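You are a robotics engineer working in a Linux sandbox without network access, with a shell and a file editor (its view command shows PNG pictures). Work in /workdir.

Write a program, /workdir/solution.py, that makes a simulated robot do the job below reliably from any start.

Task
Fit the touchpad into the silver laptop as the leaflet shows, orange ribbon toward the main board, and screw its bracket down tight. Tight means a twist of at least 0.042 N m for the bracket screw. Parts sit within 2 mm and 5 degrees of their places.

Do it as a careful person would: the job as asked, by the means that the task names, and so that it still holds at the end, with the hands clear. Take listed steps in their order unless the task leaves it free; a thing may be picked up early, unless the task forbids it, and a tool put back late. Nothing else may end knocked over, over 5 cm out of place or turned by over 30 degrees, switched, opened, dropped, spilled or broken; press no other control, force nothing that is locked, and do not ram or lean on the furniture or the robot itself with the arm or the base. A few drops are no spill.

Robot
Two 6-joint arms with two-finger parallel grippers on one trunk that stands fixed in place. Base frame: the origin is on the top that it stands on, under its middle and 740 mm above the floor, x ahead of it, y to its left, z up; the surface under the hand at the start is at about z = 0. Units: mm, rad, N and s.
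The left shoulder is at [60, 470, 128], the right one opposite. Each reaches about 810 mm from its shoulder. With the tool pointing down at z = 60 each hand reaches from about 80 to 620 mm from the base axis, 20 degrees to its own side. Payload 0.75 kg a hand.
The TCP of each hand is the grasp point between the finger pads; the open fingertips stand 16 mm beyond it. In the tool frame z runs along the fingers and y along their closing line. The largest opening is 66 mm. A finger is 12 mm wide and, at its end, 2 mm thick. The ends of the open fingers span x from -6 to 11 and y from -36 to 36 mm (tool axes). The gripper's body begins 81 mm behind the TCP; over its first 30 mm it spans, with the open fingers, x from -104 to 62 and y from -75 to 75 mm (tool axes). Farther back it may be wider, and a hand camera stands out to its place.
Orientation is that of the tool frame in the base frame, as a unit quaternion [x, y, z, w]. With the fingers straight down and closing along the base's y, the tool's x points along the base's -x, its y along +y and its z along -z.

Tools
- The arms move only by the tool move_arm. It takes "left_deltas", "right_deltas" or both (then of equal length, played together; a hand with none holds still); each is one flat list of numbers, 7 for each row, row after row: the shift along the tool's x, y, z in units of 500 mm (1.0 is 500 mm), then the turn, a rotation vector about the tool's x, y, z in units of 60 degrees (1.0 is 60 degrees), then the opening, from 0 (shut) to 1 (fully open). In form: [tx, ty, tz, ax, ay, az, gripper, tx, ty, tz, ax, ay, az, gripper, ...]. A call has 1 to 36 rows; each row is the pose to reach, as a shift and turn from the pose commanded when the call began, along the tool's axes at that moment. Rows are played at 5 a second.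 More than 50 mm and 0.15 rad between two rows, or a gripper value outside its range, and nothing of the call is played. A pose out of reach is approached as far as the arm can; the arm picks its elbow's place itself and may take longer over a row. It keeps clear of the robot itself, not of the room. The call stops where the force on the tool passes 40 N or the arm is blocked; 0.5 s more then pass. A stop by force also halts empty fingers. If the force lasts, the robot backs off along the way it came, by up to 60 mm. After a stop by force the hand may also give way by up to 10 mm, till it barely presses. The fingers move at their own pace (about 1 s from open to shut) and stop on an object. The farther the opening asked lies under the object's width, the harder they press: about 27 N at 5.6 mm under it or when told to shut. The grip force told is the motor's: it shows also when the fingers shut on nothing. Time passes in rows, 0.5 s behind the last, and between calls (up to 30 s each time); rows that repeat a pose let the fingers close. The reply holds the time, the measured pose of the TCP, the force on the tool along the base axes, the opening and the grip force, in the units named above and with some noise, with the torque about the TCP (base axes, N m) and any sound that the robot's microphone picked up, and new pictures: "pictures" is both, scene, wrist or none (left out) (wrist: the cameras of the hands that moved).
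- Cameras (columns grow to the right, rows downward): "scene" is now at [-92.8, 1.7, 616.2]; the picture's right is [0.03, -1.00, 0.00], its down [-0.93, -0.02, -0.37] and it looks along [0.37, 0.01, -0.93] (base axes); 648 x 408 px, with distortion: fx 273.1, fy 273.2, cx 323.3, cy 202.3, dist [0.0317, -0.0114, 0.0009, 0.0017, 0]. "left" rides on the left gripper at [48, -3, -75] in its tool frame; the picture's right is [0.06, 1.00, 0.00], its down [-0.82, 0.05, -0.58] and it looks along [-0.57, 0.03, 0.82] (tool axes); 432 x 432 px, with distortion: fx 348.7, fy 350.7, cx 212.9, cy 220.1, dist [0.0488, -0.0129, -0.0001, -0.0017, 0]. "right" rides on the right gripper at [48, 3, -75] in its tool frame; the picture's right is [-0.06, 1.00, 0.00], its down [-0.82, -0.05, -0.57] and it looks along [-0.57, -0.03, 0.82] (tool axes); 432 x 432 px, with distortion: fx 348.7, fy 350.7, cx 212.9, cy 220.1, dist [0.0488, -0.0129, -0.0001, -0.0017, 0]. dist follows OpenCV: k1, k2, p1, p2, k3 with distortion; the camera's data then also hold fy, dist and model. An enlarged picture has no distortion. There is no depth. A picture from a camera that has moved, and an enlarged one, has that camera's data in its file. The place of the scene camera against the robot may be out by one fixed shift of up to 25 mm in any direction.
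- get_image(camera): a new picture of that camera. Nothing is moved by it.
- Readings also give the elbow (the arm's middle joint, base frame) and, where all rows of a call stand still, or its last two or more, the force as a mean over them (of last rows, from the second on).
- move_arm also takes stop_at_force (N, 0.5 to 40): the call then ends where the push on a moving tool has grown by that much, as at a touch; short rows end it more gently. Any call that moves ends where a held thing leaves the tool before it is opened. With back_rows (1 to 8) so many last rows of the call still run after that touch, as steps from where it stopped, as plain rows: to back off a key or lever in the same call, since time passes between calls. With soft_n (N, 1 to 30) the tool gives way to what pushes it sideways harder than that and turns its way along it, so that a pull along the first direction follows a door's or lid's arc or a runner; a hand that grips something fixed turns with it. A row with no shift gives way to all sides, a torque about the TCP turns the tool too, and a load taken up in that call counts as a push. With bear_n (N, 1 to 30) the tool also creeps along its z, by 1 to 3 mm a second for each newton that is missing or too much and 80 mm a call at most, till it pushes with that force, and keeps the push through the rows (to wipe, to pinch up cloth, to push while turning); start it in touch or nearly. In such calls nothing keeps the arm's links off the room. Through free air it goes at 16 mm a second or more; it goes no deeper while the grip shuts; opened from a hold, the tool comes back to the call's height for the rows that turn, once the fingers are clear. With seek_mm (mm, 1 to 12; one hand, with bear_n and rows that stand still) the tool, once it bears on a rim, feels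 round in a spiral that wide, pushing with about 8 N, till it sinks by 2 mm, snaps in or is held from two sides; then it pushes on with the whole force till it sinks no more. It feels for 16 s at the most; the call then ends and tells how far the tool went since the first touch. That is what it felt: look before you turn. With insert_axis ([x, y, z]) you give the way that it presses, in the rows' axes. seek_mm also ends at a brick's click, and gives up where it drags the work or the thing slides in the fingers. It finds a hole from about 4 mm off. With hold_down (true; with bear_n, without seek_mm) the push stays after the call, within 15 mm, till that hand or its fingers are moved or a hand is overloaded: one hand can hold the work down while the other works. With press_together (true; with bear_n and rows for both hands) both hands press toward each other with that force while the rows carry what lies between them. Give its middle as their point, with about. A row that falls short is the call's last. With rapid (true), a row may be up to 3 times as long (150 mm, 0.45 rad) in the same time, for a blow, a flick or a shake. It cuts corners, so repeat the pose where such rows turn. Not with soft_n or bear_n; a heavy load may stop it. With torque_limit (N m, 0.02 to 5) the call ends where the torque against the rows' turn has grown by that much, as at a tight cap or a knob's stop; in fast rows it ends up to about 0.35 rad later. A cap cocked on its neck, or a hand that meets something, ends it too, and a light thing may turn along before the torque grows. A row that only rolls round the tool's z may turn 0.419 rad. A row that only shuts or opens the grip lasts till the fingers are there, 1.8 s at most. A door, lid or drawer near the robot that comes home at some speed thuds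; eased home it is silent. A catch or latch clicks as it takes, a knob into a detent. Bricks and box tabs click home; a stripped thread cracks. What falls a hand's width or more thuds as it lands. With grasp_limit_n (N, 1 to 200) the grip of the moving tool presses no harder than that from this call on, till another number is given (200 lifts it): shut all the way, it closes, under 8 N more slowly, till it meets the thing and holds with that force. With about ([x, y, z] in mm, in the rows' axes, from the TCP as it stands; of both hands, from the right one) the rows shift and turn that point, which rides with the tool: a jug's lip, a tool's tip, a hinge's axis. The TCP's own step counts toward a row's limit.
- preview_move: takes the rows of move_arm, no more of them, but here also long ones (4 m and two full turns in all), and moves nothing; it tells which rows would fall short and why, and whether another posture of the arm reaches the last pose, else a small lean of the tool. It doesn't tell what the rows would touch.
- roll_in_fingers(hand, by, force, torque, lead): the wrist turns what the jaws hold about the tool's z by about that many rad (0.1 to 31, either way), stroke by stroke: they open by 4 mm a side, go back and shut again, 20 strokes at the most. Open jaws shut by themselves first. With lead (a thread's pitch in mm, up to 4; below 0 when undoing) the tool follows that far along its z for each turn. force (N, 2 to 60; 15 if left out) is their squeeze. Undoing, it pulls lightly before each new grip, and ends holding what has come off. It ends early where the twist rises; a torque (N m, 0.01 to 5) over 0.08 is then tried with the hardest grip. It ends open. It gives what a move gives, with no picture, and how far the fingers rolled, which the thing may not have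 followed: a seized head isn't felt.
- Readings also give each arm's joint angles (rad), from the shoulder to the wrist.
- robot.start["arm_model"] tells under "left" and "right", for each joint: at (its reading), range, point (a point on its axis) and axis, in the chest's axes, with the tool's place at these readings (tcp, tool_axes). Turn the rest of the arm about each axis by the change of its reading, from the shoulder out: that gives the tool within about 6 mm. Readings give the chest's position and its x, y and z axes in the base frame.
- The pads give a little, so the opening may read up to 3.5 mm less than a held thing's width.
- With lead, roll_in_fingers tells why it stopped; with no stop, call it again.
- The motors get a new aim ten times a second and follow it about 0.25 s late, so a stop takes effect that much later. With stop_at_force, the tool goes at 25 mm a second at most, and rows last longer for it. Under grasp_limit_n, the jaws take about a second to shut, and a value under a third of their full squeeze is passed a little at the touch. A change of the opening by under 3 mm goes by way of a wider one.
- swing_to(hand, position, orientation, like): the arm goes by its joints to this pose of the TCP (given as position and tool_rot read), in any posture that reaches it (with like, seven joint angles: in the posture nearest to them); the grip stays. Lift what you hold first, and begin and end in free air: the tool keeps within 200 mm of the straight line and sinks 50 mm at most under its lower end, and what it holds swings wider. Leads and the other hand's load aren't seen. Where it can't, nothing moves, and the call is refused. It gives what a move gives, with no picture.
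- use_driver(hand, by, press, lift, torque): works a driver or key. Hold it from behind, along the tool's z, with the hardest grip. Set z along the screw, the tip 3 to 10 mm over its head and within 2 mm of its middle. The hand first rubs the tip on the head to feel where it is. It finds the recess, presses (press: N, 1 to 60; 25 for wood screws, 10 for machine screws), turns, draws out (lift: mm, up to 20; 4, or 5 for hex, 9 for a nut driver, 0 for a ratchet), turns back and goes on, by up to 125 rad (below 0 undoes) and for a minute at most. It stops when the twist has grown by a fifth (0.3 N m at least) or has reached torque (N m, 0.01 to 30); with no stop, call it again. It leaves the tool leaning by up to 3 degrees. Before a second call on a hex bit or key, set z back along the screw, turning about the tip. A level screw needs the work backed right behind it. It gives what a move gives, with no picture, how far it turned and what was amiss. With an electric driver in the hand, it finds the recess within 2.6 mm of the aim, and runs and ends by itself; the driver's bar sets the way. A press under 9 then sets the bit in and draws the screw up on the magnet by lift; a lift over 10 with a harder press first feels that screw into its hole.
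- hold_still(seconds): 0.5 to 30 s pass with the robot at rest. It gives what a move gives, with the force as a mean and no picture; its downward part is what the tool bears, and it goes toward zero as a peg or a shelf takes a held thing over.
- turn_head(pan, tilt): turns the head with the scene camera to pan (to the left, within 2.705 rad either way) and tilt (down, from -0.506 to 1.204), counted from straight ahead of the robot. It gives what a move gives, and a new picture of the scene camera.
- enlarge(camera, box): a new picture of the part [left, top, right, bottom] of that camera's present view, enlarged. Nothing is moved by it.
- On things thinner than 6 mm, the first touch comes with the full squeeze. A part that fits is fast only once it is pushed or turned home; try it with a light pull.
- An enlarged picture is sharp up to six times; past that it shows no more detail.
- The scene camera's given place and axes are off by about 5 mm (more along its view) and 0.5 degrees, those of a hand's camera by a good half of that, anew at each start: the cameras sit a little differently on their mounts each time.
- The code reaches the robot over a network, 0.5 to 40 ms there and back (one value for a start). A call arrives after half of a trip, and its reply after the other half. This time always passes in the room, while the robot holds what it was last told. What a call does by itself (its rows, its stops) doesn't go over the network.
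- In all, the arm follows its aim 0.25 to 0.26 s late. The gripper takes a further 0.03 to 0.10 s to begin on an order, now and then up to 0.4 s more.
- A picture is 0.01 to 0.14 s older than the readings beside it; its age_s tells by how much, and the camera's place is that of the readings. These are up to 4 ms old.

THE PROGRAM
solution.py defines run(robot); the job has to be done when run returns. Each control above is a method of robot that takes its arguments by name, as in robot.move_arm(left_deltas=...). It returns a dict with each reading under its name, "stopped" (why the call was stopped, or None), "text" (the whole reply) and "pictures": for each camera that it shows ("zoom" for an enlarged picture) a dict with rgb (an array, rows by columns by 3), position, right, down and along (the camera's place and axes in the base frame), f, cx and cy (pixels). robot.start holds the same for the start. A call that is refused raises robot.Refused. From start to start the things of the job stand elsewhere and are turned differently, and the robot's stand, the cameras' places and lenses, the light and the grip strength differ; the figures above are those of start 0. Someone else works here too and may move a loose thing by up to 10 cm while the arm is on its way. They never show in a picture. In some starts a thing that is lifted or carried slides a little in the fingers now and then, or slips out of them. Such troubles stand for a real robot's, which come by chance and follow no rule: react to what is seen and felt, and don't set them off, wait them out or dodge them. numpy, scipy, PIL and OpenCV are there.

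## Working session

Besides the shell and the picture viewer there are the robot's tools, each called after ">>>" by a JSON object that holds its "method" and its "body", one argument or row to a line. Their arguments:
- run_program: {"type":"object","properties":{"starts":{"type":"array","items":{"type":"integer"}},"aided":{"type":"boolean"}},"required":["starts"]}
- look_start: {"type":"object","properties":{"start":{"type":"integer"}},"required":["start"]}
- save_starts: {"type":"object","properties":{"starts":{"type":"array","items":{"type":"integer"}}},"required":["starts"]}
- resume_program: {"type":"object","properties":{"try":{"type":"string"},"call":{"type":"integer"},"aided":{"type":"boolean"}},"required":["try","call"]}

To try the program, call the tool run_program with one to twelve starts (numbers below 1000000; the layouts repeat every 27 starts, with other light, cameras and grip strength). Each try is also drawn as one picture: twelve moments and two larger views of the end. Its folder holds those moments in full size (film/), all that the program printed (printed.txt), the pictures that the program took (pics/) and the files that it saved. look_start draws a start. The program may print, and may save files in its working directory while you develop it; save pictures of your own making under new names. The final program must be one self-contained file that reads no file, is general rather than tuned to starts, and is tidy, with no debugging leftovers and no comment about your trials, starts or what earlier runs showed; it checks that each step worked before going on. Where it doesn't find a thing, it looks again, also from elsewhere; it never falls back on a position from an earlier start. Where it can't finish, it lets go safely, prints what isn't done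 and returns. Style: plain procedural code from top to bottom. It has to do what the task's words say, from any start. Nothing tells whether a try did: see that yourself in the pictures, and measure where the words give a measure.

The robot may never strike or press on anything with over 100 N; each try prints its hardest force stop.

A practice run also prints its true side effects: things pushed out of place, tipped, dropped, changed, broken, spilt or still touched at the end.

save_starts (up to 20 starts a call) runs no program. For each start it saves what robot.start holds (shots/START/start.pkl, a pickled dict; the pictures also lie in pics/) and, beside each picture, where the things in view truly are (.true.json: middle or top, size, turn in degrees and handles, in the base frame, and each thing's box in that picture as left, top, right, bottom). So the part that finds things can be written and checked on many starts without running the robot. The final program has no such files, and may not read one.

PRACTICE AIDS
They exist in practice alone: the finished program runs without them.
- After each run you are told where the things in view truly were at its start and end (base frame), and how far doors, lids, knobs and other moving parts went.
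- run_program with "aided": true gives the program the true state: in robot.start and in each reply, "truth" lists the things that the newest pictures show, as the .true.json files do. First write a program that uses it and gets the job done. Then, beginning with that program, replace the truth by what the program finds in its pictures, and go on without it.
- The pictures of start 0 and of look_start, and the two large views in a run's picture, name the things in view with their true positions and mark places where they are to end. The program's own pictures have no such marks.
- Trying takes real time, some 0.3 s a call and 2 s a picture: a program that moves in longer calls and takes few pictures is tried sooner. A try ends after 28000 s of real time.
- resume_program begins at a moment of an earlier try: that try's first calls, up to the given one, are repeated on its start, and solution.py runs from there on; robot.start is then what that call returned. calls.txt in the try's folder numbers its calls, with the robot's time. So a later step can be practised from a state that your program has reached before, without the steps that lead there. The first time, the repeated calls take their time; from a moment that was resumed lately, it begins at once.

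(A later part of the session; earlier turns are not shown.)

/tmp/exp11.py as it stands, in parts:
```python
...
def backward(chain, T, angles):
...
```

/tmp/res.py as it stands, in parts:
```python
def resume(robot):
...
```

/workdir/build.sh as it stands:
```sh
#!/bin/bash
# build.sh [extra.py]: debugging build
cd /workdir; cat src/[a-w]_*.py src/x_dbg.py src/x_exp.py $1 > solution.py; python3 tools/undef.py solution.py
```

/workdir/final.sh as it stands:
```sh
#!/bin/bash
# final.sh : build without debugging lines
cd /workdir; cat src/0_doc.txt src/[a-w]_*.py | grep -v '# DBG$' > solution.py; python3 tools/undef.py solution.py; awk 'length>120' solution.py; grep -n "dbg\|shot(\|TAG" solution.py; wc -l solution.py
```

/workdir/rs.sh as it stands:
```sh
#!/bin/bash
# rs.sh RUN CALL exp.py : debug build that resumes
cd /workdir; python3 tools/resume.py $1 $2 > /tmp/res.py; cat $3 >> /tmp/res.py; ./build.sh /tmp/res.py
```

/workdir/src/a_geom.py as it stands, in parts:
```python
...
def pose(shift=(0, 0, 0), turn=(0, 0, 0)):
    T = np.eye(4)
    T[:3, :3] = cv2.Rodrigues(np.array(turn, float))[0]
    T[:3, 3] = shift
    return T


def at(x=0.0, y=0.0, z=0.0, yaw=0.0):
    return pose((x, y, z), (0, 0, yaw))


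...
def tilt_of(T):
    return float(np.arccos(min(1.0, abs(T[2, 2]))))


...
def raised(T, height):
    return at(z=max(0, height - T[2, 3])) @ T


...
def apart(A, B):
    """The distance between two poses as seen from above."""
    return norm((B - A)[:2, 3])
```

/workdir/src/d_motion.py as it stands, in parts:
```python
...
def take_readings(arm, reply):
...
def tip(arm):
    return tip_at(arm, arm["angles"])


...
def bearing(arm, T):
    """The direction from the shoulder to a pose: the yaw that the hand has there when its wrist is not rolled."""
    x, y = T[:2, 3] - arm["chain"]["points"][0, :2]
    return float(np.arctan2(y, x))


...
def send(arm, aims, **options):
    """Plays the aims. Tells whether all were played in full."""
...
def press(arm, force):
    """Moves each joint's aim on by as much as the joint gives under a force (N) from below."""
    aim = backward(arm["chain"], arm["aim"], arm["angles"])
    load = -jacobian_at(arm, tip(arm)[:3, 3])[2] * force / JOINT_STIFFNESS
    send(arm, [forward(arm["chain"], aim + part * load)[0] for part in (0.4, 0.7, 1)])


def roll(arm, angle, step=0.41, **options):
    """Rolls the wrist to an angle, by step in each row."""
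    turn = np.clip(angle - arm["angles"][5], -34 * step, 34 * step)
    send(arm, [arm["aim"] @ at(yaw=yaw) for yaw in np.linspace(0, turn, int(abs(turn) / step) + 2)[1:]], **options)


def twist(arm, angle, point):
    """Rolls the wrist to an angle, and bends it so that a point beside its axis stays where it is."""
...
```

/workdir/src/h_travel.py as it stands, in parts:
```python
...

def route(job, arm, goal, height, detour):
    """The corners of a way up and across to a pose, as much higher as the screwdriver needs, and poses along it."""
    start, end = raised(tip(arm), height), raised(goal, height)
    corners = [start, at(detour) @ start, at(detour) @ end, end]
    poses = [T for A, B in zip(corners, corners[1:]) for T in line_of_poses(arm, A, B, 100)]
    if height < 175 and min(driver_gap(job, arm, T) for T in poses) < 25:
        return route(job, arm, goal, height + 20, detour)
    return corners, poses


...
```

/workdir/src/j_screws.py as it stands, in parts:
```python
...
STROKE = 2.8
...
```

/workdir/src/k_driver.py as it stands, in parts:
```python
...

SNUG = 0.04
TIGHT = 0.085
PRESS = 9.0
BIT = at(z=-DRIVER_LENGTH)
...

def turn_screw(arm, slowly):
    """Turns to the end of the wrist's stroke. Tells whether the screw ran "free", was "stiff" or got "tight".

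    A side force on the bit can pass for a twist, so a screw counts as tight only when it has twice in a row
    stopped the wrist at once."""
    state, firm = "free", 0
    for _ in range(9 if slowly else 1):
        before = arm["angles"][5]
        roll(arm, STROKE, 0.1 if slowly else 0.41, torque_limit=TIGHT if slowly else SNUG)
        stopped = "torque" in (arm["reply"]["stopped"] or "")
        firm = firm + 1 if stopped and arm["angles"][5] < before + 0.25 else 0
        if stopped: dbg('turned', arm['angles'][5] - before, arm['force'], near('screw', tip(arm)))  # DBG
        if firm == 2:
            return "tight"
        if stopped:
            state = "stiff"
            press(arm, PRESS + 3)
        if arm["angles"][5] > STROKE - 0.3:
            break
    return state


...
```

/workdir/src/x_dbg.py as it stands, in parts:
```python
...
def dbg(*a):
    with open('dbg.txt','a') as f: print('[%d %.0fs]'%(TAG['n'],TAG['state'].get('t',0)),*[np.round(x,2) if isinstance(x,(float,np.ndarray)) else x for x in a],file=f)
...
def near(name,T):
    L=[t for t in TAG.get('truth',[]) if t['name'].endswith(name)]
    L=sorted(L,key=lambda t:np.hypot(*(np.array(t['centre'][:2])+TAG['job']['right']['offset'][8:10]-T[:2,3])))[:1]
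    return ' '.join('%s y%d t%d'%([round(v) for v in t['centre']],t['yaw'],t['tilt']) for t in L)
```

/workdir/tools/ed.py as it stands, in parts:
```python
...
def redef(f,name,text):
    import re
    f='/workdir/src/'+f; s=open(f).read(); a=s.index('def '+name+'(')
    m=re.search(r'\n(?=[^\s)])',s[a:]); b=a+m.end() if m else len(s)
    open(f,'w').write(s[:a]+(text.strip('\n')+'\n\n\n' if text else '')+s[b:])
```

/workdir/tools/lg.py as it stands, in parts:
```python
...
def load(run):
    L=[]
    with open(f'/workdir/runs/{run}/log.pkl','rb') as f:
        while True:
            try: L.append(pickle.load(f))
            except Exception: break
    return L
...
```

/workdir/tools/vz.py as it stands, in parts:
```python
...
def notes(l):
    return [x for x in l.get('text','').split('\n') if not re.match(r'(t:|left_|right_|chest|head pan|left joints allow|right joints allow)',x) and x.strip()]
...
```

```bash
cd /workdir; python3 - <<'E'
from tools.vz import *
import os
for d in sorted(glob.glob('runs/06[3-8]_start*')):
    if not os.path.exists(d+'/log.pkl'): continue
    L=load(d[5:])
    o=[]
    for h in('left','right'):
        M=[(l[h+'_joint angles'][3],l['n'],l[h+'_position']) for l in L if h+'_joint angles' in l]
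        o.append(min(M))
    if min(o)[0]<0.6: print(d[5:],o)
print(L[0]['arm_model']['right']['range'])
E
```

```text
063_start41 [(0.37, 0, [351.5, 26.2, 208.4]), (0.73, 320, [154.4, 86.9, 63.2])]
066_start4 [(0.934, 0, [339.4, 95.8, 241.6]), (0.25, 377, [153.3, 74.5, 171.8])]
066_start42 [(0.944, 0, [344.3, 76.2, 209.1]), (0.522, 615, [153.0, 96.1, 91.2])]
066_start43 [(0.953, 0, [335.8, 106.7, 253.8]), (0.579, 581, [153.7, 88.0, 96.7])]
066_start44 [(1.293, 0, [290.3, 202.8, 303.5]), (0.546, 583, [152.2, 94.7, 98.2])]
066_start45 [(1.089, 0, [338.7, 97.5, 209.4]), (0.55, 590, [152.1, 89.7, 96.6])]
066_start46 [(0.749, 0, [287.4, 16.2, 209.0]), (0.504, 741, [147.7, 99.5, 107.9])]
066_start48 [(0.55, 1, [349.8, 35.2, 209.0]), (0.621, 490, [121.5, 97.3, 105.9])]
066_start49 [(0.81, 1, [346.0, 58.9, 210.0]), (0.532, 412, [129.7, 93.8, 91.1])]
066_start50 [(0.468, 1, [349.7, 30.2, 208.1]), (0.538, 635, [155.0, 86.1, 102.2])]
066_start52 [(0.719, 1, [348.4, 50.2, 209.2]), (0.241, 301, [149.1, 84.3, 177.3])]
068_start47 [(0.956, 1, [343.1, 77.5, 209.3]), (0.468, 644, [160.8, 88.1, 108.0])]
068_start48 [(0.546, 1, [349.7, 35.2, 209.2]), (0.557, 673, [152.7, 93.4, 109.2])]
068_start49 [(0.813, 0, [346.9, 59.4, 208.8]), (0.503, 705, [155.4, 90.8, 98.4])]
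068_start53 [(0.435, 1, [351.1, 29.0, 208.8]), (0.286, 368, [152.2, 62.3, 186.6])]
068_start54 [(0.831, 0, [346.8, 61.2, 209.1]), (0.513, 717, [157.5, 88.2, 100.2])]
068_start55 [(0.97, 0, [335.9, 107.5, 251.3]), (0.49, 606, [160.1, 86.9, 101.0])]
068_start57 [(1.126, 0, [337.0, 103.1, 209.6]), (0.576, 629, [153.2, 85.9, 110.0])]
068_start58 [(0.962, 0, [343.4, 78.4, 209.0]), (0.234, 311, [155.2, 75.5, 157.7])]
068_start59 [(0.873, 0, [345.7, 66.6, 209.2]), (0.539, 626, [156.4, 88.8, 105.8])]
[[-3.05433, 3.05433], [-1.81514, 1.22173], [0.0, 0.0], [0.03491, 3.10669], [-3.05433, 3.05433], [-1.8326, 2.19911], [-3.05433, 3.05433]]
```

```bash
cd /workdir; python3 - <<'E'
from tools.vz import *
np.set_printoptions(suppress=True,linewidth=200,precision=2)
for run,n in (('068_start53',368),('066_start4',377),('068_start58',311),('066_start52',301)):
    L=load(run)
    l=[l for l in L if l['n']==n][0]; A=l['arms']['right']
    print(run,A['aim'][:3,3],notes(l))
    R=np.array(l['kw']['right_deltas']).reshape(-1,7); q=A['angles']
    for r in R:
        T=A['aim']@pose(r[:3]*500,r[3:6]*np.pi/3); q=backward(A['chain'],T,q); print('  ',T[:3,3],tilt_of(T)*57.3//1,q)
E
```

```text
068_start53 [154.94  88.72  57.6 ] []
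   [154.82  88.01  63.08] 0.0 [ 1.41  0.87  0.75 -0.01  1.53  0.03]
   [154.77  87.7   81.15] 0.0 [ 1.41  0.86  0.7  -0.01  1.58  0.03]
   [154.65  86.99  99.83] 1.0 [ 1.41  0.88  0.6  -0.01  1.68  0.03]
   [154.6   86.96 129.17] 1.0 [ 1.41  0.93  0.4  -0.01  1.82  0.03]
   [152.92  77.09 161.44] 0.0 [ 1.41  0.88  0.4  -0.01  1.87  0.03]
   [151.37  67.92 182.53] 0.0 [ 1.41  0.84  0.4  -0.01  1.91  0.03]
   [150.22  61.15 196.82] 0.0 [ 1.41  0.81  0.4  -0.01  1.93  0.03]
   [149.78  58.54 202.11] 0.0 [ 1.41  0.8   0.4  -0.01  1.94  0.03]
066_start4 [151.78  71.43 155.  ] []
   [154.12  77.3  149.52] 2.0 [ 1.4   0.97  0.26 -0.01  1.95  0.05]
   [154.39  75.05 171.44] 0.0 [ 1.4   0.93  0.26 -0.01  1.96  0.05]
068_start58 [154.22  74.49 166.88] []
   [156.39  74.92 169.92] 0.0 [ 1.4   0.91  0.3  -0.01  1.94  0.01]
066_start52 [146.6   79.91 171.81] []
   [147.22  85.74 164.88] 2.0 [1.41 0.97 0.21 0.03 1.94 0.04]
   [147.    85.75 180.43] 3.0 [1.41 0.95 0.2  0.03 1.94 0.05]
```

```bash
cd /workdir; python3 - <<'E'
from tools.ed import *
sub('h_travel.py','''def route(job''','''def in_reach(arm, T):
    """A pose, drawn toward the shoulder if the arm would have to stretch for it."""
    excess = apart(T, pose(arm["chain"]["points"][0] + arm["offset"][8:])) + 0.4 * T[2, 3] - 610
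    return pose(-max(0, excess) * at(yaw=bearing(arm, T))[:3, 0]) @ T


def route(job''','''    start, end = raised(tip(arm), height), raised(goal, height)
''','''    start, end = (in_reach(arm, raised(T, height)) for T in (tip(arm), goal))
''')
E
cat > exp/tq.py <<'E'
def run(robot):
    job=resume(robot); arm=job['right']
    def say(w):
        r=job['robot'].hold_still(seconds=0.6); take_readings(arm,r)
        aim=backward(arm['chain'],arm['aim'],arm['angles'])
        print(w,'q %.3f lag %.3f'%(arm['angles'][5],aim[5]-arm['angles'][5]),'Mz',r['right_moment'][2],'F',r['right_wrist_force'],near('screw',tip(arm)))
    say('start')
    def step(d):
        send(arm,[arm['aim']@at(yaw=d*k/2) for k in (1,2)],pictures='wrist')
    for k in range(19):
        step(0.1); say('+')
    for k in range(3):
        step(-0.03); say('-')
    for k in range(6):
        step(0.03); say('+')
E
./rs.sh 068_start48 501 exp/tq.py
```

```text
(no output)
```

>>> {"method": "resume_program", "body": {
  "try": "068_start48",
  "call": 501,
  "aided": true
}}

```text
start 48: the program ran to its end; ended at 695 s after 57 calls; force stops 0; side effects: tp driver is still touched; picture: runs/069_start48/film.png
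truly, at the start (base frame, mm): green touchpad middle [287.0, 302.0, 14.0], turned -101.0 degrees; touchpad bracket middle [200.0, 325.0, 16.0], turned -106.0 degrees; leaflet middle [480.0, -74.0, 133.0], turned -93.0 degrees; small screwdriver middle [284.0, -200.0, 76.0], turned -117.0 degrees; silver laptop middle [208.0, 30.0, 10.0], turned -90.0 degrees; duct tape middle [530.0, -390.0, 24.0], turned -90.0 degrees; screwdriver stand middle [283.0, -199.0, 23.0], turned -117.0 degrees; parts board middle [244.0, 313.0, 6.0], turned -104.0 degrees; blue drive carton middle [250.0, -560.0, 9.0], turned -95.0 degrees; screw rack middle [79.0, -251.0, 7.0], turned -62.0 degrees
truly, at the end (base frame, mm): green touchpad middle [140.0, 30.0, 11.0], turned -90.0 degrees; touchpad bracket middle [140.0, 30.0, 18.0], turned -90.0 degrees; bracket screw middle [126.0, 88.0, 14.0], turned 57.0 degrees; bracket screw middle [154.0, 88.0, 17.0], turned -159.0 degrees; small screwdriver middle [127.0, 88.0, 84.0], turned -130.0 degrees; silver laptop middle [209.0, 30.0, 10.0], turned -90.0 degrees; parts board middle [244.0, 313.0, 6.0], turned -104.0 degrees; screw rack middle [79.0, -251.0, 7.0], turned -63.0 degrees; mug middle [520.0, 430.0, 48.0], turned 60.0 degrees; leaflet middle [480.0, -74.0, 133.0], turned -93.0 degrees
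start q -2.777 lag 0.002 Mz 0.01 F [-1.3, -12.2, 8.2] 
+ q -2.681 lag 0.006 Mz 0.02 F [0.5, 6.0, 15.2] [126, 87, 14] y110 t0
+ q -2.580 lag 0.005 Mz 0.0 F [-1.8, -11.0, 8.7] [126, 87, 14] y106 t0
+ q -2.477 lag 0.002 Mz 0.01 F [1.0, 6.0, 15.4] [126, 87, 14] y101 t0
+ q -2.381 lag 0.006 Mz 0.0 F [0.5, 6.3, 16.4] [126, 87, 14] y98 t0
+ q -2.279 lag 0.004 Mz 0.06 F [0.5, 6.2, 15.5] [126, 87, 14] y95 t0
+ q -2.178 lag 0.003 Mz 0.02 F [-0.1, 4.1, 16.1] [126, 87, 14] y94 t0
+ q -2.079 lag 0.004 Mz 0.07 F [0.8, 5.1, 15.9] [126, 87, 14] y93 t0
+ q -1.976 lag 0.002 Mz 0.0 F [1.0, 7.4, 15.9] [126, 87, 14] y92 t0
+ q -1.880 lag 0.005 Mz -0.05 F [0.3, 7.7, 15.5] [126, 87, 14] y90 t0
+ q -1.778 lag 0.003 Mz 0.04 F [0.8, 7.5, 16.3] [126, 88, 14] y88 t0
+ q -1.679 lag 0.004 Mz 0.0 F [0.0, -10.3, 9.5] [126, 88, 14] y87 t0
+ q -1.574 lag -0.000 Mz 0.01 F [0.2, -1.3, 11.3] [126, 88, 14] y89 t0
+ q -1.478 lag 0.003 Mz -0.01 F [-0.7, -4.7, 10.7] [126, 88, 14] y88 t0
+ q -1.381 lag 0.006 Mz -0.03 F [0.2, 6.7, 15.0] [126, 88, 14] y85 t0
+ q -1.279 lag 0.005 Mz 0.06 F [-1.8, -6.8, 9.4] [126, 88, 14] y82 t0
+ q -1.182 lag 0.008 Mz 0.04 F [-1.2, -9.4, 9.7] [126, 88, 14] y79 t0
+ q -1.082 lag 0.007 Mz 0.01 F [-2.1, -9.2, 9.8] [126, 88, 14] y73 t0
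+ q -0.984 lag 0.009 Mz 0.05 F [-0.4, -7.5, 9.3] [126, 88, 14] y68 t0
+ q -0.885 lag 0.010 Mz 0.05 F [-1.2, -5.6, 10.9] [126, 88, 14] y62 t0
- q -0.902 lag -0.003 Mz -0.04 F [-0.8, -10.8, 8.5] [126, 88, 14] y62 t0
- q -0.932 lag -0.003 Mz -0.03 F [-1.1, -10.9, 8.3] [126, 88, 14] y62 t0
- q -0.963 lag -0.002 Mz 0.02 F [-0.6, -10.5, 9.0] [126, 88, 14] y62 t0
+ q -0.939 lag 0.005 Mz 0.01 F [-1.8, -7.9, 10.0] [126, 88, 14] y62 t0
+ q -0.909 lag 0.005 Mz 0.05 F [-1.0, -10.0, 7.4] [126, 88, 14] y62 t0
+ q -0.883 lag 0.009 Mz 0.06 F [-0.9, -8.0, 8.3] [126, 88, 14] y62 t0
+ q -0.853 lag 0.008 Mz 0.07 F [-1.2, -9.5, 10.4] [126, 88, 14] y60 t0
+ q -0.826 lag 0.011 Mz 0.06 F [-0.6, -9.0, 8.5] [126, 88, 14] y59 t0
+ q -0.799 lag 0.014 Mz 0.09 F [-1.2, -9.6, 9.5] [126, 88, 14] y57 t0
```

```bash
cd /workdir; cat > exp/tq.py <<'E'
def run(robot):
    job=resume(robot); arm=job['right']
    def say(w):
        M=[];Q=[]
        for _ in range(16):
            r=job['robot'].hold_still(seconds=0.5); take_readings(arm,r); M.append(r['right_moment'][2]); Q.append(arm['angles'][5])
        aim=backward(arm['chain'],arm['aim'],arm['angles'])
        print(w,'q %.2f lag %.4f'%(np.mean(Q),aim[5]-np.mean(Q)),'Mz %.3f'%np.mean(M),'Fz',r['right_wrist_force'][2],near('screw',tip(arm))[-9:])
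    def step(d,n=2):
        send(arm,[arm['aim']@at(yaw=d*k/n) for k in range(1,n+1)],pictures='wrist')
        if notes(arm['reply']): print([x for x in notes(arm['reply']) if 'pic' not in x and 'camera' not in x])
    step(0.3); say('+')
    step(1.0,10); say('+')
    for k in range(9):
        step(0.1); say('+')
    for k in range(14):
        step(0.2); say('+')
E
./rs.sh 068_start48 501 exp/tq.py; grep -n "STROKE\|turned\|pressed" runs/068_start61/dbg.txt | sed -n 18,32p | cut -c1-170
```

```text
253:[404 542s] STROKE 3.76 [ 0.43 -0.19] 2.47 [-0.7  3.4 14.1] 0.52 2.79 free 0.01 12.3 [123, 83, 14] y-8 t0
254:[404 542s] pressed [ 0.43 -0.19 -1.29] [-0.7  3.4 14.1] 0.52
259:[411 552s] pressed [ 0.1  -0.05 -0.78] [-1.1 -5.4 10.9] 0.31
260:[413 565s] STROKE 3.31 [0.36 0.03] 0.75 [-0.8 -4.7  8.4] 0.53 2.79 free 0.04 12.3 [123, 83, 14] y48 t0
261:[413 565s] pressed [ 0.36  0.03 -2.57] [-0.8 -4.7  8.4] 0.53
266:[420 575s] pressed [ 0.13 -0.02 -1.21] [ -0.9 -11.4   8.6] 0.31
268:[421 581s] turned 1.24 [0.4 1.5 0.2] [123, 83, 14] y31 t0
270:[423 584s] turned 0.22 [0.2 1.4 0.5] [123, 83, 14] y20 t0
272:[425 586s] turned 0.06 [0.8 4.9 2.1] [123, 83, 14] y13 t0
273:[425 586s] STROKE 3.05 [0.27 0.26] 0.62 [0.8 4.9 2.1] 0.53 -1.37 tight -0.04 12.3 [123, 83, 14] y13 t0
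274:[425 586s] pressed [ 0.27  0.26 -2.43] [0.8 4.9 2.1] 0.53
305:[449 622s] pressed [ 0.46  0.21 -0.93] [ 0.8  2.6 17.7] 0.12
306:[450 625s] STROKE 5.53 [0.18 0.13] 3.9 [-0.4 -0.4 13. ] 0.11 2.79 free 0.0 12.3 [153, -33, 16] y168 t0
307:[450 625s] pressed [ 0.18  0.13 -1.63] [-0.4 -0.4 13. ] 0.11
312:[457 635s] pressed [ 0.45  0.01 -0.73] [-0.1  1.9 16.6] 0.23
```

>>> {"method": "resume_program", "body": {
  "try": "068_start48",
  "call": 501,
  "aided": true
}}

```text
start 48: the program ran to its end; ended at 1074 s after 425 calls; force stops 0; side effects: tp driver is still touched; picture: runs/070_start48/film.png
truly, at the start (base frame, mm): green touchpad middle [287.0, 302.0, 14.0], turned -101.0 degrees; touchpad bracket middle [200.0, 325.0, 16.0], turned -106.0 degrees; leaflet middle [480.0, -74.0, 133.0], turned -93.0 degrees; small screwdriver middle [284.0, -200.0, 76.0], turned -117.0 degrees; silver laptop middle [208.0, 30.0, 10.0], turned -90.0 degrees; duct tape middle [530.0, -390.0, 24.0], turned -90.0 degrees; screwdriver stand middle [283.0, -199.0, 23.0], turned -117.0 degrees; parts board middle [244.0, 313.0, 6.0], turned -104.0 degrees; blue drive carton middle [250.0, -560.0, 9.0], turned -95.0 degrees; screw rack middle [79.0, -251.0, 7.0], turned -62.0 degrees
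truly, at the end (base frame, mm): green touchpad middle [140.0, 31.0, 11.0], turned -90.0 degrees; touchpad bracket middle [140.0, 31.0, 18.0], turned -90.0 degrees; bracket screw middle [126.0, 90.0, 14.0], turned -64.0 degrees; small screwdriver middle [129.0, 89.0, 84.0], turned 109.0 degrees; silver laptop middle [209.0, 31.0, 10.0], turned -90.0 degrees; parts board middle [244.0, 313.0, 6.0], turned -104.0 degrees; screw rack middle [79.0, -251.0, 7.0], turned -63.0 degrees; mug middle [520.0, 430.0, 48.0], turned 60.0 degrees; leaflet middle [480.0, -74.0, 133.0], turned -93.0 degrees
+ q -2.48 lag 0.0023 Mz 0.011 Fz 12.3 ] y103 t0
+ q -1.48 lag 0.0032 Mz 0.012 Fz 9.5 4] y87 t0
+ q -1.38 lag 0.0046 Mz 0.016 Fz 9.2 4] y86 t0
+ q -1.28 lag 0.0020 Mz 0.016 Fz 10.9 4] y83 t0
+ q -1.18 lag 0.0010 Mz 0.017 Fz 10.6 4] y77 t0
+ q -1.08 lag 0.0068 Mz 0.039 Fz 9.6 4] y72 t0
+ q -0.98 lag 0.0049 Mz 0.046 Fz 11.4 4] y67 t0
+ q -0.88 lag 0.0099 Mz 0.059 Fz 12.2 4] y61 t0
+ q -0.78 lag 0.0066 Mz 0.059 Fz 12.4 4] y56 t0
+ q -0.69 lag 0.0129 Mz 0.084 Fz 12.1 4] y51 t0
+ q -0.58 lag 0.0099 Mz 0.071 Fz 11.9 4] y45 t0
+ q -0.38 lag 0.0097 Mz 0.076 Fz 11.2 4] y33 t0
+ q -0.19 lag 0.0136 Mz 0.117 Fz 11.6 4] y22 t0
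+ q 0.01 lag 0.0168 Mz 0.141 Fz 12.2 4] y11 t0
+ q 0.20 lag 0.0233 Mz 0.169 Fz 10.1 14] y0 t0
+ q 0.40 lag 0.0264 Mz 0.200 Fz 7.9 ] y-10 t0
+ q 0.60 lag 0.0261 Mz 0.209 Fz 9.6 ] y-21 t0
+ q 0.80 lag 0.0219 Mz 0.201 Fz 9.5 ] y-26 t0
+ q 1.00 lag 0.0263 Mz 0.214 Fz 10.5 ] y-32 t0
+ q 1.20 lag 0.0258 Mz 0.238 Fz 11.4 ] y-38 t0
+ q 1.39 lag 0.0316 Mz 0.264 Fz 10.0 ] y-47 t0
+ q 1.58 lag 0.0442 Mz 0.357 Fz 11.1 ] y-56 t0
+ q 1.79 lag 0.0393 Mz 0.348 Fz 9.5 ] y-60 t0
+ q 1.99 lag 0.0389 Mz 0.366 Fz 13.0 ] y-63 t0
+ q 2.18 lag 0.0421 Mz 0.334 Fz 11.6 ] y-64 t0
```

```bash
cd /workdir; sed -i 's/step(1.0,10); say/step(0.3,3); say/; s/range(14)/range(6)/' exp/tq.py; ./rs.sh 068_start61 420 exp/tq.py
```

```text
(no output)
```

>>> {"method": "resume_program", "body": {
  "try": "068_start61",
  "call": 420,
  "aided": true
}}

```text
start 61: the program ran to its end; ended at 874 s after 289 calls; force stops 0; side effects: tp driver is still touched; picture: runs/071_start61/film.png
truly, at the start (base frame, mm): green touchpad middle [253.0, 315.0, 14.0], turned -90.0 degrees; touchpad bracket middle [163.0, 320.0, 16.0], turned -95.0 degrees; leaflet middle [473.0, 48.0, 133.0], turned -89.0 degrees; silver laptop middle [208.0, 30.0, 10.0], turned -90.0 degrees; small screwdriver middle [188.0, -292.0, 76.0], turned -87.0 degrees; screwdriver stand middle [188.0, -291.0, 23.0], turned -87.0 degrees; parts board middle [208.0, 317.0, 6.0], turned -93.0 degrees; mug middle [520.0, 430.0, 48.0], turned 60.0 degrees; screw rack middle [14.0, -232.0, 7.0], turned -89.0 degrees; duct tape middle [530.0, -390.0, 24.0], turned -90.0 degrees
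truly, at the end (base frame, mm): green touchpad middle [138.0, 26.0, 11.0], turned -89.0 degrees; touchpad bracket middle [137.0, 26.0, 18.0], turned -89.0 degrees; bracket screw middle [123.0, 84.0, 14.0], turned -46.0 degrees; bracket screw middle [151.0, 84.0, 17.0], turned 131.0 degrees; small screwdriver middle [124.0, 85.0, 84.0], turned -142.0 degrees; silver laptop middle [207.0, 27.0, 10.0], turned -89.0 degrees; parts board middle [208.0, 317.0, 6.0], turned -93.0 degrees; mug middle [520.0, 430.0, 48.0], turned 60.0 degrees; leaflet middle [473.0, 48.0, 133.0], turned -89.0 degrees; screw rack middle [15.0, -232.0, 7.0], turned -89.0 degrees; screwdriver stand middle [187.0, -291.0, 23.0], turned -87.0 degrees
truly, parts that move: flat brown box left front ear turns from 90 (shut) to 0 (open) degrees: -0 at the start, -0 to -0 on the way, -0 at the end; flat brown box left side turns from 90 (shut) to 0 (open) degrees: 0 at the start, 0 to 0 on the way, 0 at the end; flat brown box left back ear turns from 90 (shut) to 0 (open) degrees: 0 at the start, 0 to 0 on the way, 0 at the end; flat brown box left lid wing turns from 90 (shut) to 0 (open) degrees: 0 at the start, 0 to 0 on the way, 0 at the end
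+ q -2.59 lag -0.0001 Mz 0.004 Fz 9.9 4] y46 t0
+ q -2.29 lag 0.0017 Mz 0.004 Fz 12.9 4] y43 t0
+ q -2.19 lag -0.0000 Mz -0.011 Fz 8.4 4] y51 t0
+ q -2.09 lag -0.0014 Mz 0.011 Fz 9.3 4] y48 t0
+ q -1.99 lag 0.0019 Mz 0.002 Fz 11.2 4] y46 t0
+ q -1.89 lag -0.0001 Mz -0.005 Fz 11.5 4] y44 t0
+ q -1.79 lag 0.0011 Mz 0.013 Fz 8.9 4] y40 t0
+ q -1.69 lag -0.0001 Mz 0.013 Fz 9.4 4] y34 t0
+ q -1.59 lag -0.0019 Mz 0.023 Fz 11.0 4] y29 t0
+ q -1.49 lag 0.0016 Mz 0.031 Fz 11.7 4] y24 t0
+ q -1.40 lag 0.0108 Mz 0.064 Fz 12.0 4] y19 t0
+ q -1.20 lag 0.0065 Mz 0.077 Fz 12.3 14] y7 t0
+ q -1.00 lag 0.0115 Mz 0.068 Fz 10.5 4] y-4 t0
+ q -0.80 lag 0.0119 Mz 0.066 Fz 7.3 ] y-16 t0
+ q -0.60 lag 0.0113 Mz 0.099 Fz 10.4 ] y-27 t0
+ q -0.41 lag 0.0149 Mz 0.149 Fz 10.6 ] y-38 t0
+ q -0.20 lag 0.0107 Mz 0.128 Fz 8.5 ] y-46 t0
```

```bash
cd /workdir; cat > exp/tq2.py <<'E'
def run(robot):
    job=resume(robot); arm=job['right']
    for s in (0.5,3,10):
        print(s,[job['robot'].hold_still(seconds=s)['right_moment'][2] for _ in range(12)])
    for n in (2,10,30):
        M=[]
        for _ in range(12):
            send(arm,[arm['aim']]*n); M.append(arm['reply']['right_moment'][2])
        print('rows',n,M)
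    print(arm['reply']['text'])
E
./rs.sh 068_start61 420 exp/tq2.py
```

```text
(no output)
```

>>> {"method": "resume_program", "body": {
  "try": "068_start61",
  "call": 420
}}

```text
start 61: the program ran to its end; ended at 877 s after 72 calls; force stops 0; side effects: tp driver is still touched; picture: runs/072_start61/film.png
truly, at the start (base frame, mm): green touchpad middle [253.0, 315.0, 14.0], turned -90.0 degrees; touchpad bracket middle [163.0, 320.0, 16.0], turned -95.0 degrees; leaflet middle [473.0, 48.0, 133.0], turned -89.0 degrees; silver laptop middle [208.0, 30.0, 10.0], turned -90.0 degrees; small screwdriver middle [188.0, -292.0, 76.0], turned -87.0 degrees; screwdriver stand middle [188.0, -291.0, 23.0], turned -87.0 degrees; parts board middle [208.0, 317.0, 6.0], turned -93.0 degrees; mug middle [520.0, 430.0, 48.0], turned 60.0 degrees; screw rack middle [14.0, -232.0, 7.0], turned -89.0 degrees; duct tape middle [530.0, -390.0, 24.0], turned -90.0 degrees
truly, at the end (base frame, mm): green touchpad middle [138.0, 25.0, 11.0], turned -89.0 degrees; touchpad bracket middle [137.0, 25.0, 18.0], turned -89.0 degrees; bracket screw middle [123.0, 83.0, 14.0], turned 53.0 degrees; bracket screw middle [151.0, 84.0, 17.0], turned 131.0 degrees; small screwdriver middle [122.0, 84.0, 85.0], turned 6.0 degrees; silver laptop middle [207.0, 27.0, 10.0], turned -89.0 degrees; parts board middle [208.0, 317.0, 6.0], turned -93.0 degrees; mug middle [520.0, 430.0, 48.0], turned 60.0 degrees; screw rack middle [15.0, -232.0, 7.0], turned -89.0 degrees; leaflet middle [473.0, 48.0, 133.0], turned -89.0 degrees; screwdriver stand middle [187.0, -291.0, 23.0], turned -87.0 degrees
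0.5 [0.01, 0.06, 0.02, 0.04, -0.01, -0.01, -0.01, 0.04, -0.02, 0.01, 0.02, 0.02]
3 [0.0, 0.01, 0.0, 0.02, 0.06, -0.01, -0.03, -0.03, 0.05, 0.01, 0.0, -0.05]
10 [0.0, 0.02, -0.01, 0.01, 0.0, 0.01, -0.03, -0.03, -0.02, 0.0, -0.01, 0.0]
rows 2 [0.04, 0.0, 0.0, 0.0, 0.01, 0.02, -0.03, -0.01, 0.02, 0.0, 0.03, -0.01]
rows 10 [0.04, -0.02, 0.0, 0.0, -0.03, 0.0, -0.03, -0.04, 0.0, 0.0, -0.01, 0.01]
rows 30 [0.01, -0.02, 0.01, 0.0, -0.01, 0.04, 0.02, 0.0, 0.03, 0.01, -0.03, 0.0]
t: 876.9
left_position: [300.7, 300.4, 275.1]
left_tool_rot: [0.3, 0.954, -0.017, -0.015]
left_wrist_force: [-0.4, -0.2, -0.4]
left_mean force: [0.08, 0.05, -0.06]
left_moment: [0.0, 0.0, -0.01]
left_gripper_width: 66.0
left_gripper_force: 0.0
left_joint angles: [0.586, -0.194, 0.0, 1.628, 0.042, 1.724, -0.017]
left_elbow: [61.1, 470.0, 434.1]
right_position: [123.9, 84.5, 72.9]
right_tool_rot: [0.823, 0.568, 0.004, 0.014]
right_wrist_force: [-0.2, -1.0, 11.5]
right_mean force: [-0.08, -0.42, 11.2]
right_moment: [-0.07, -0.02, 0.0]
right_gripper_width: 12.3
right_gripper_force: 31.9
right_joint angles: [1.464, 0.831, 0.0, 0.787, -0.024, 1.539, -2.885]
right_elbow: [87.9, -210.0, 285.8]
right joints allow a turn about the tool's z of: [5.934, -0.175]
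chest position: [-0.2, -0.0, 128.1]
chest axes: [[1.0, 0.0, 0.0], [0.0, 1.0, 0.0], [0.0, 0.0, 1.0]]
head pan, tilt: [0.0, 1.201]
```

```bash
cd /workdir; python3 - <<'E'
from tools.ed import *
sub('k_driver.py','''SNUG = 0.04
TIGHT = 0.085
''','''TIGHT = 0.1  # N m at the wrist: the 0.042 asked for, and room for the joint's friction and side forces on the bit.
''')
redef('k_driver.py','turn_screw','''
def is_tight(arm):
    """Tells whether the resting wrist bears the full twist. Single readings are noisy, so it goes by their mean."""
    twists = []
    for count in (4, 12):
        twists += [arm["robot"].hold_still(seconds=0.5)[arm["hand"] + "_moment"][2] for _ in range(count)]
        dbg('twist', arm['angles'][5], '%.3f' % np.mean(twists), len(twists), arm['force'], near('screw', tip(arm)))  # DBG
        if np.mean(twists) < TIGHT:
            return False
    return True


def turn_screw(arm, slowly):
    """Turns through the wrist's stroke, and step by step once the screw resists.

    Tells whether the screw ran "free", was "stiff" or got "tight"."""
    step, limit = (0.1, 0.085) if slowly else (0.41, 0.04)
    roll(arm, STROKE, step, torque_limit=limit)
    if "torque" not in (arm["reply"]["stopped"] or ""):
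        return "free"
    dbg('turned', arm['angles'][5], arm['force'], near('screw', tip(arm)))  # DBG
    press(arm, PRESS + 3)
    for angle in np.arange(arm["angles"][5], STROKE, 0.25)[1:9]:
        roll(arm, angle, 0.1)
        if is_tight(arm):
            return "tight"
    return "stiff"
''')
E
./build.sh; ./final.sh; ./build.sh; df -h /workdir | tail -1; du -sh runs
```

```text
1540 solution.py
/dev/vda        252G   15G   67G  19% /
14G	runs
```

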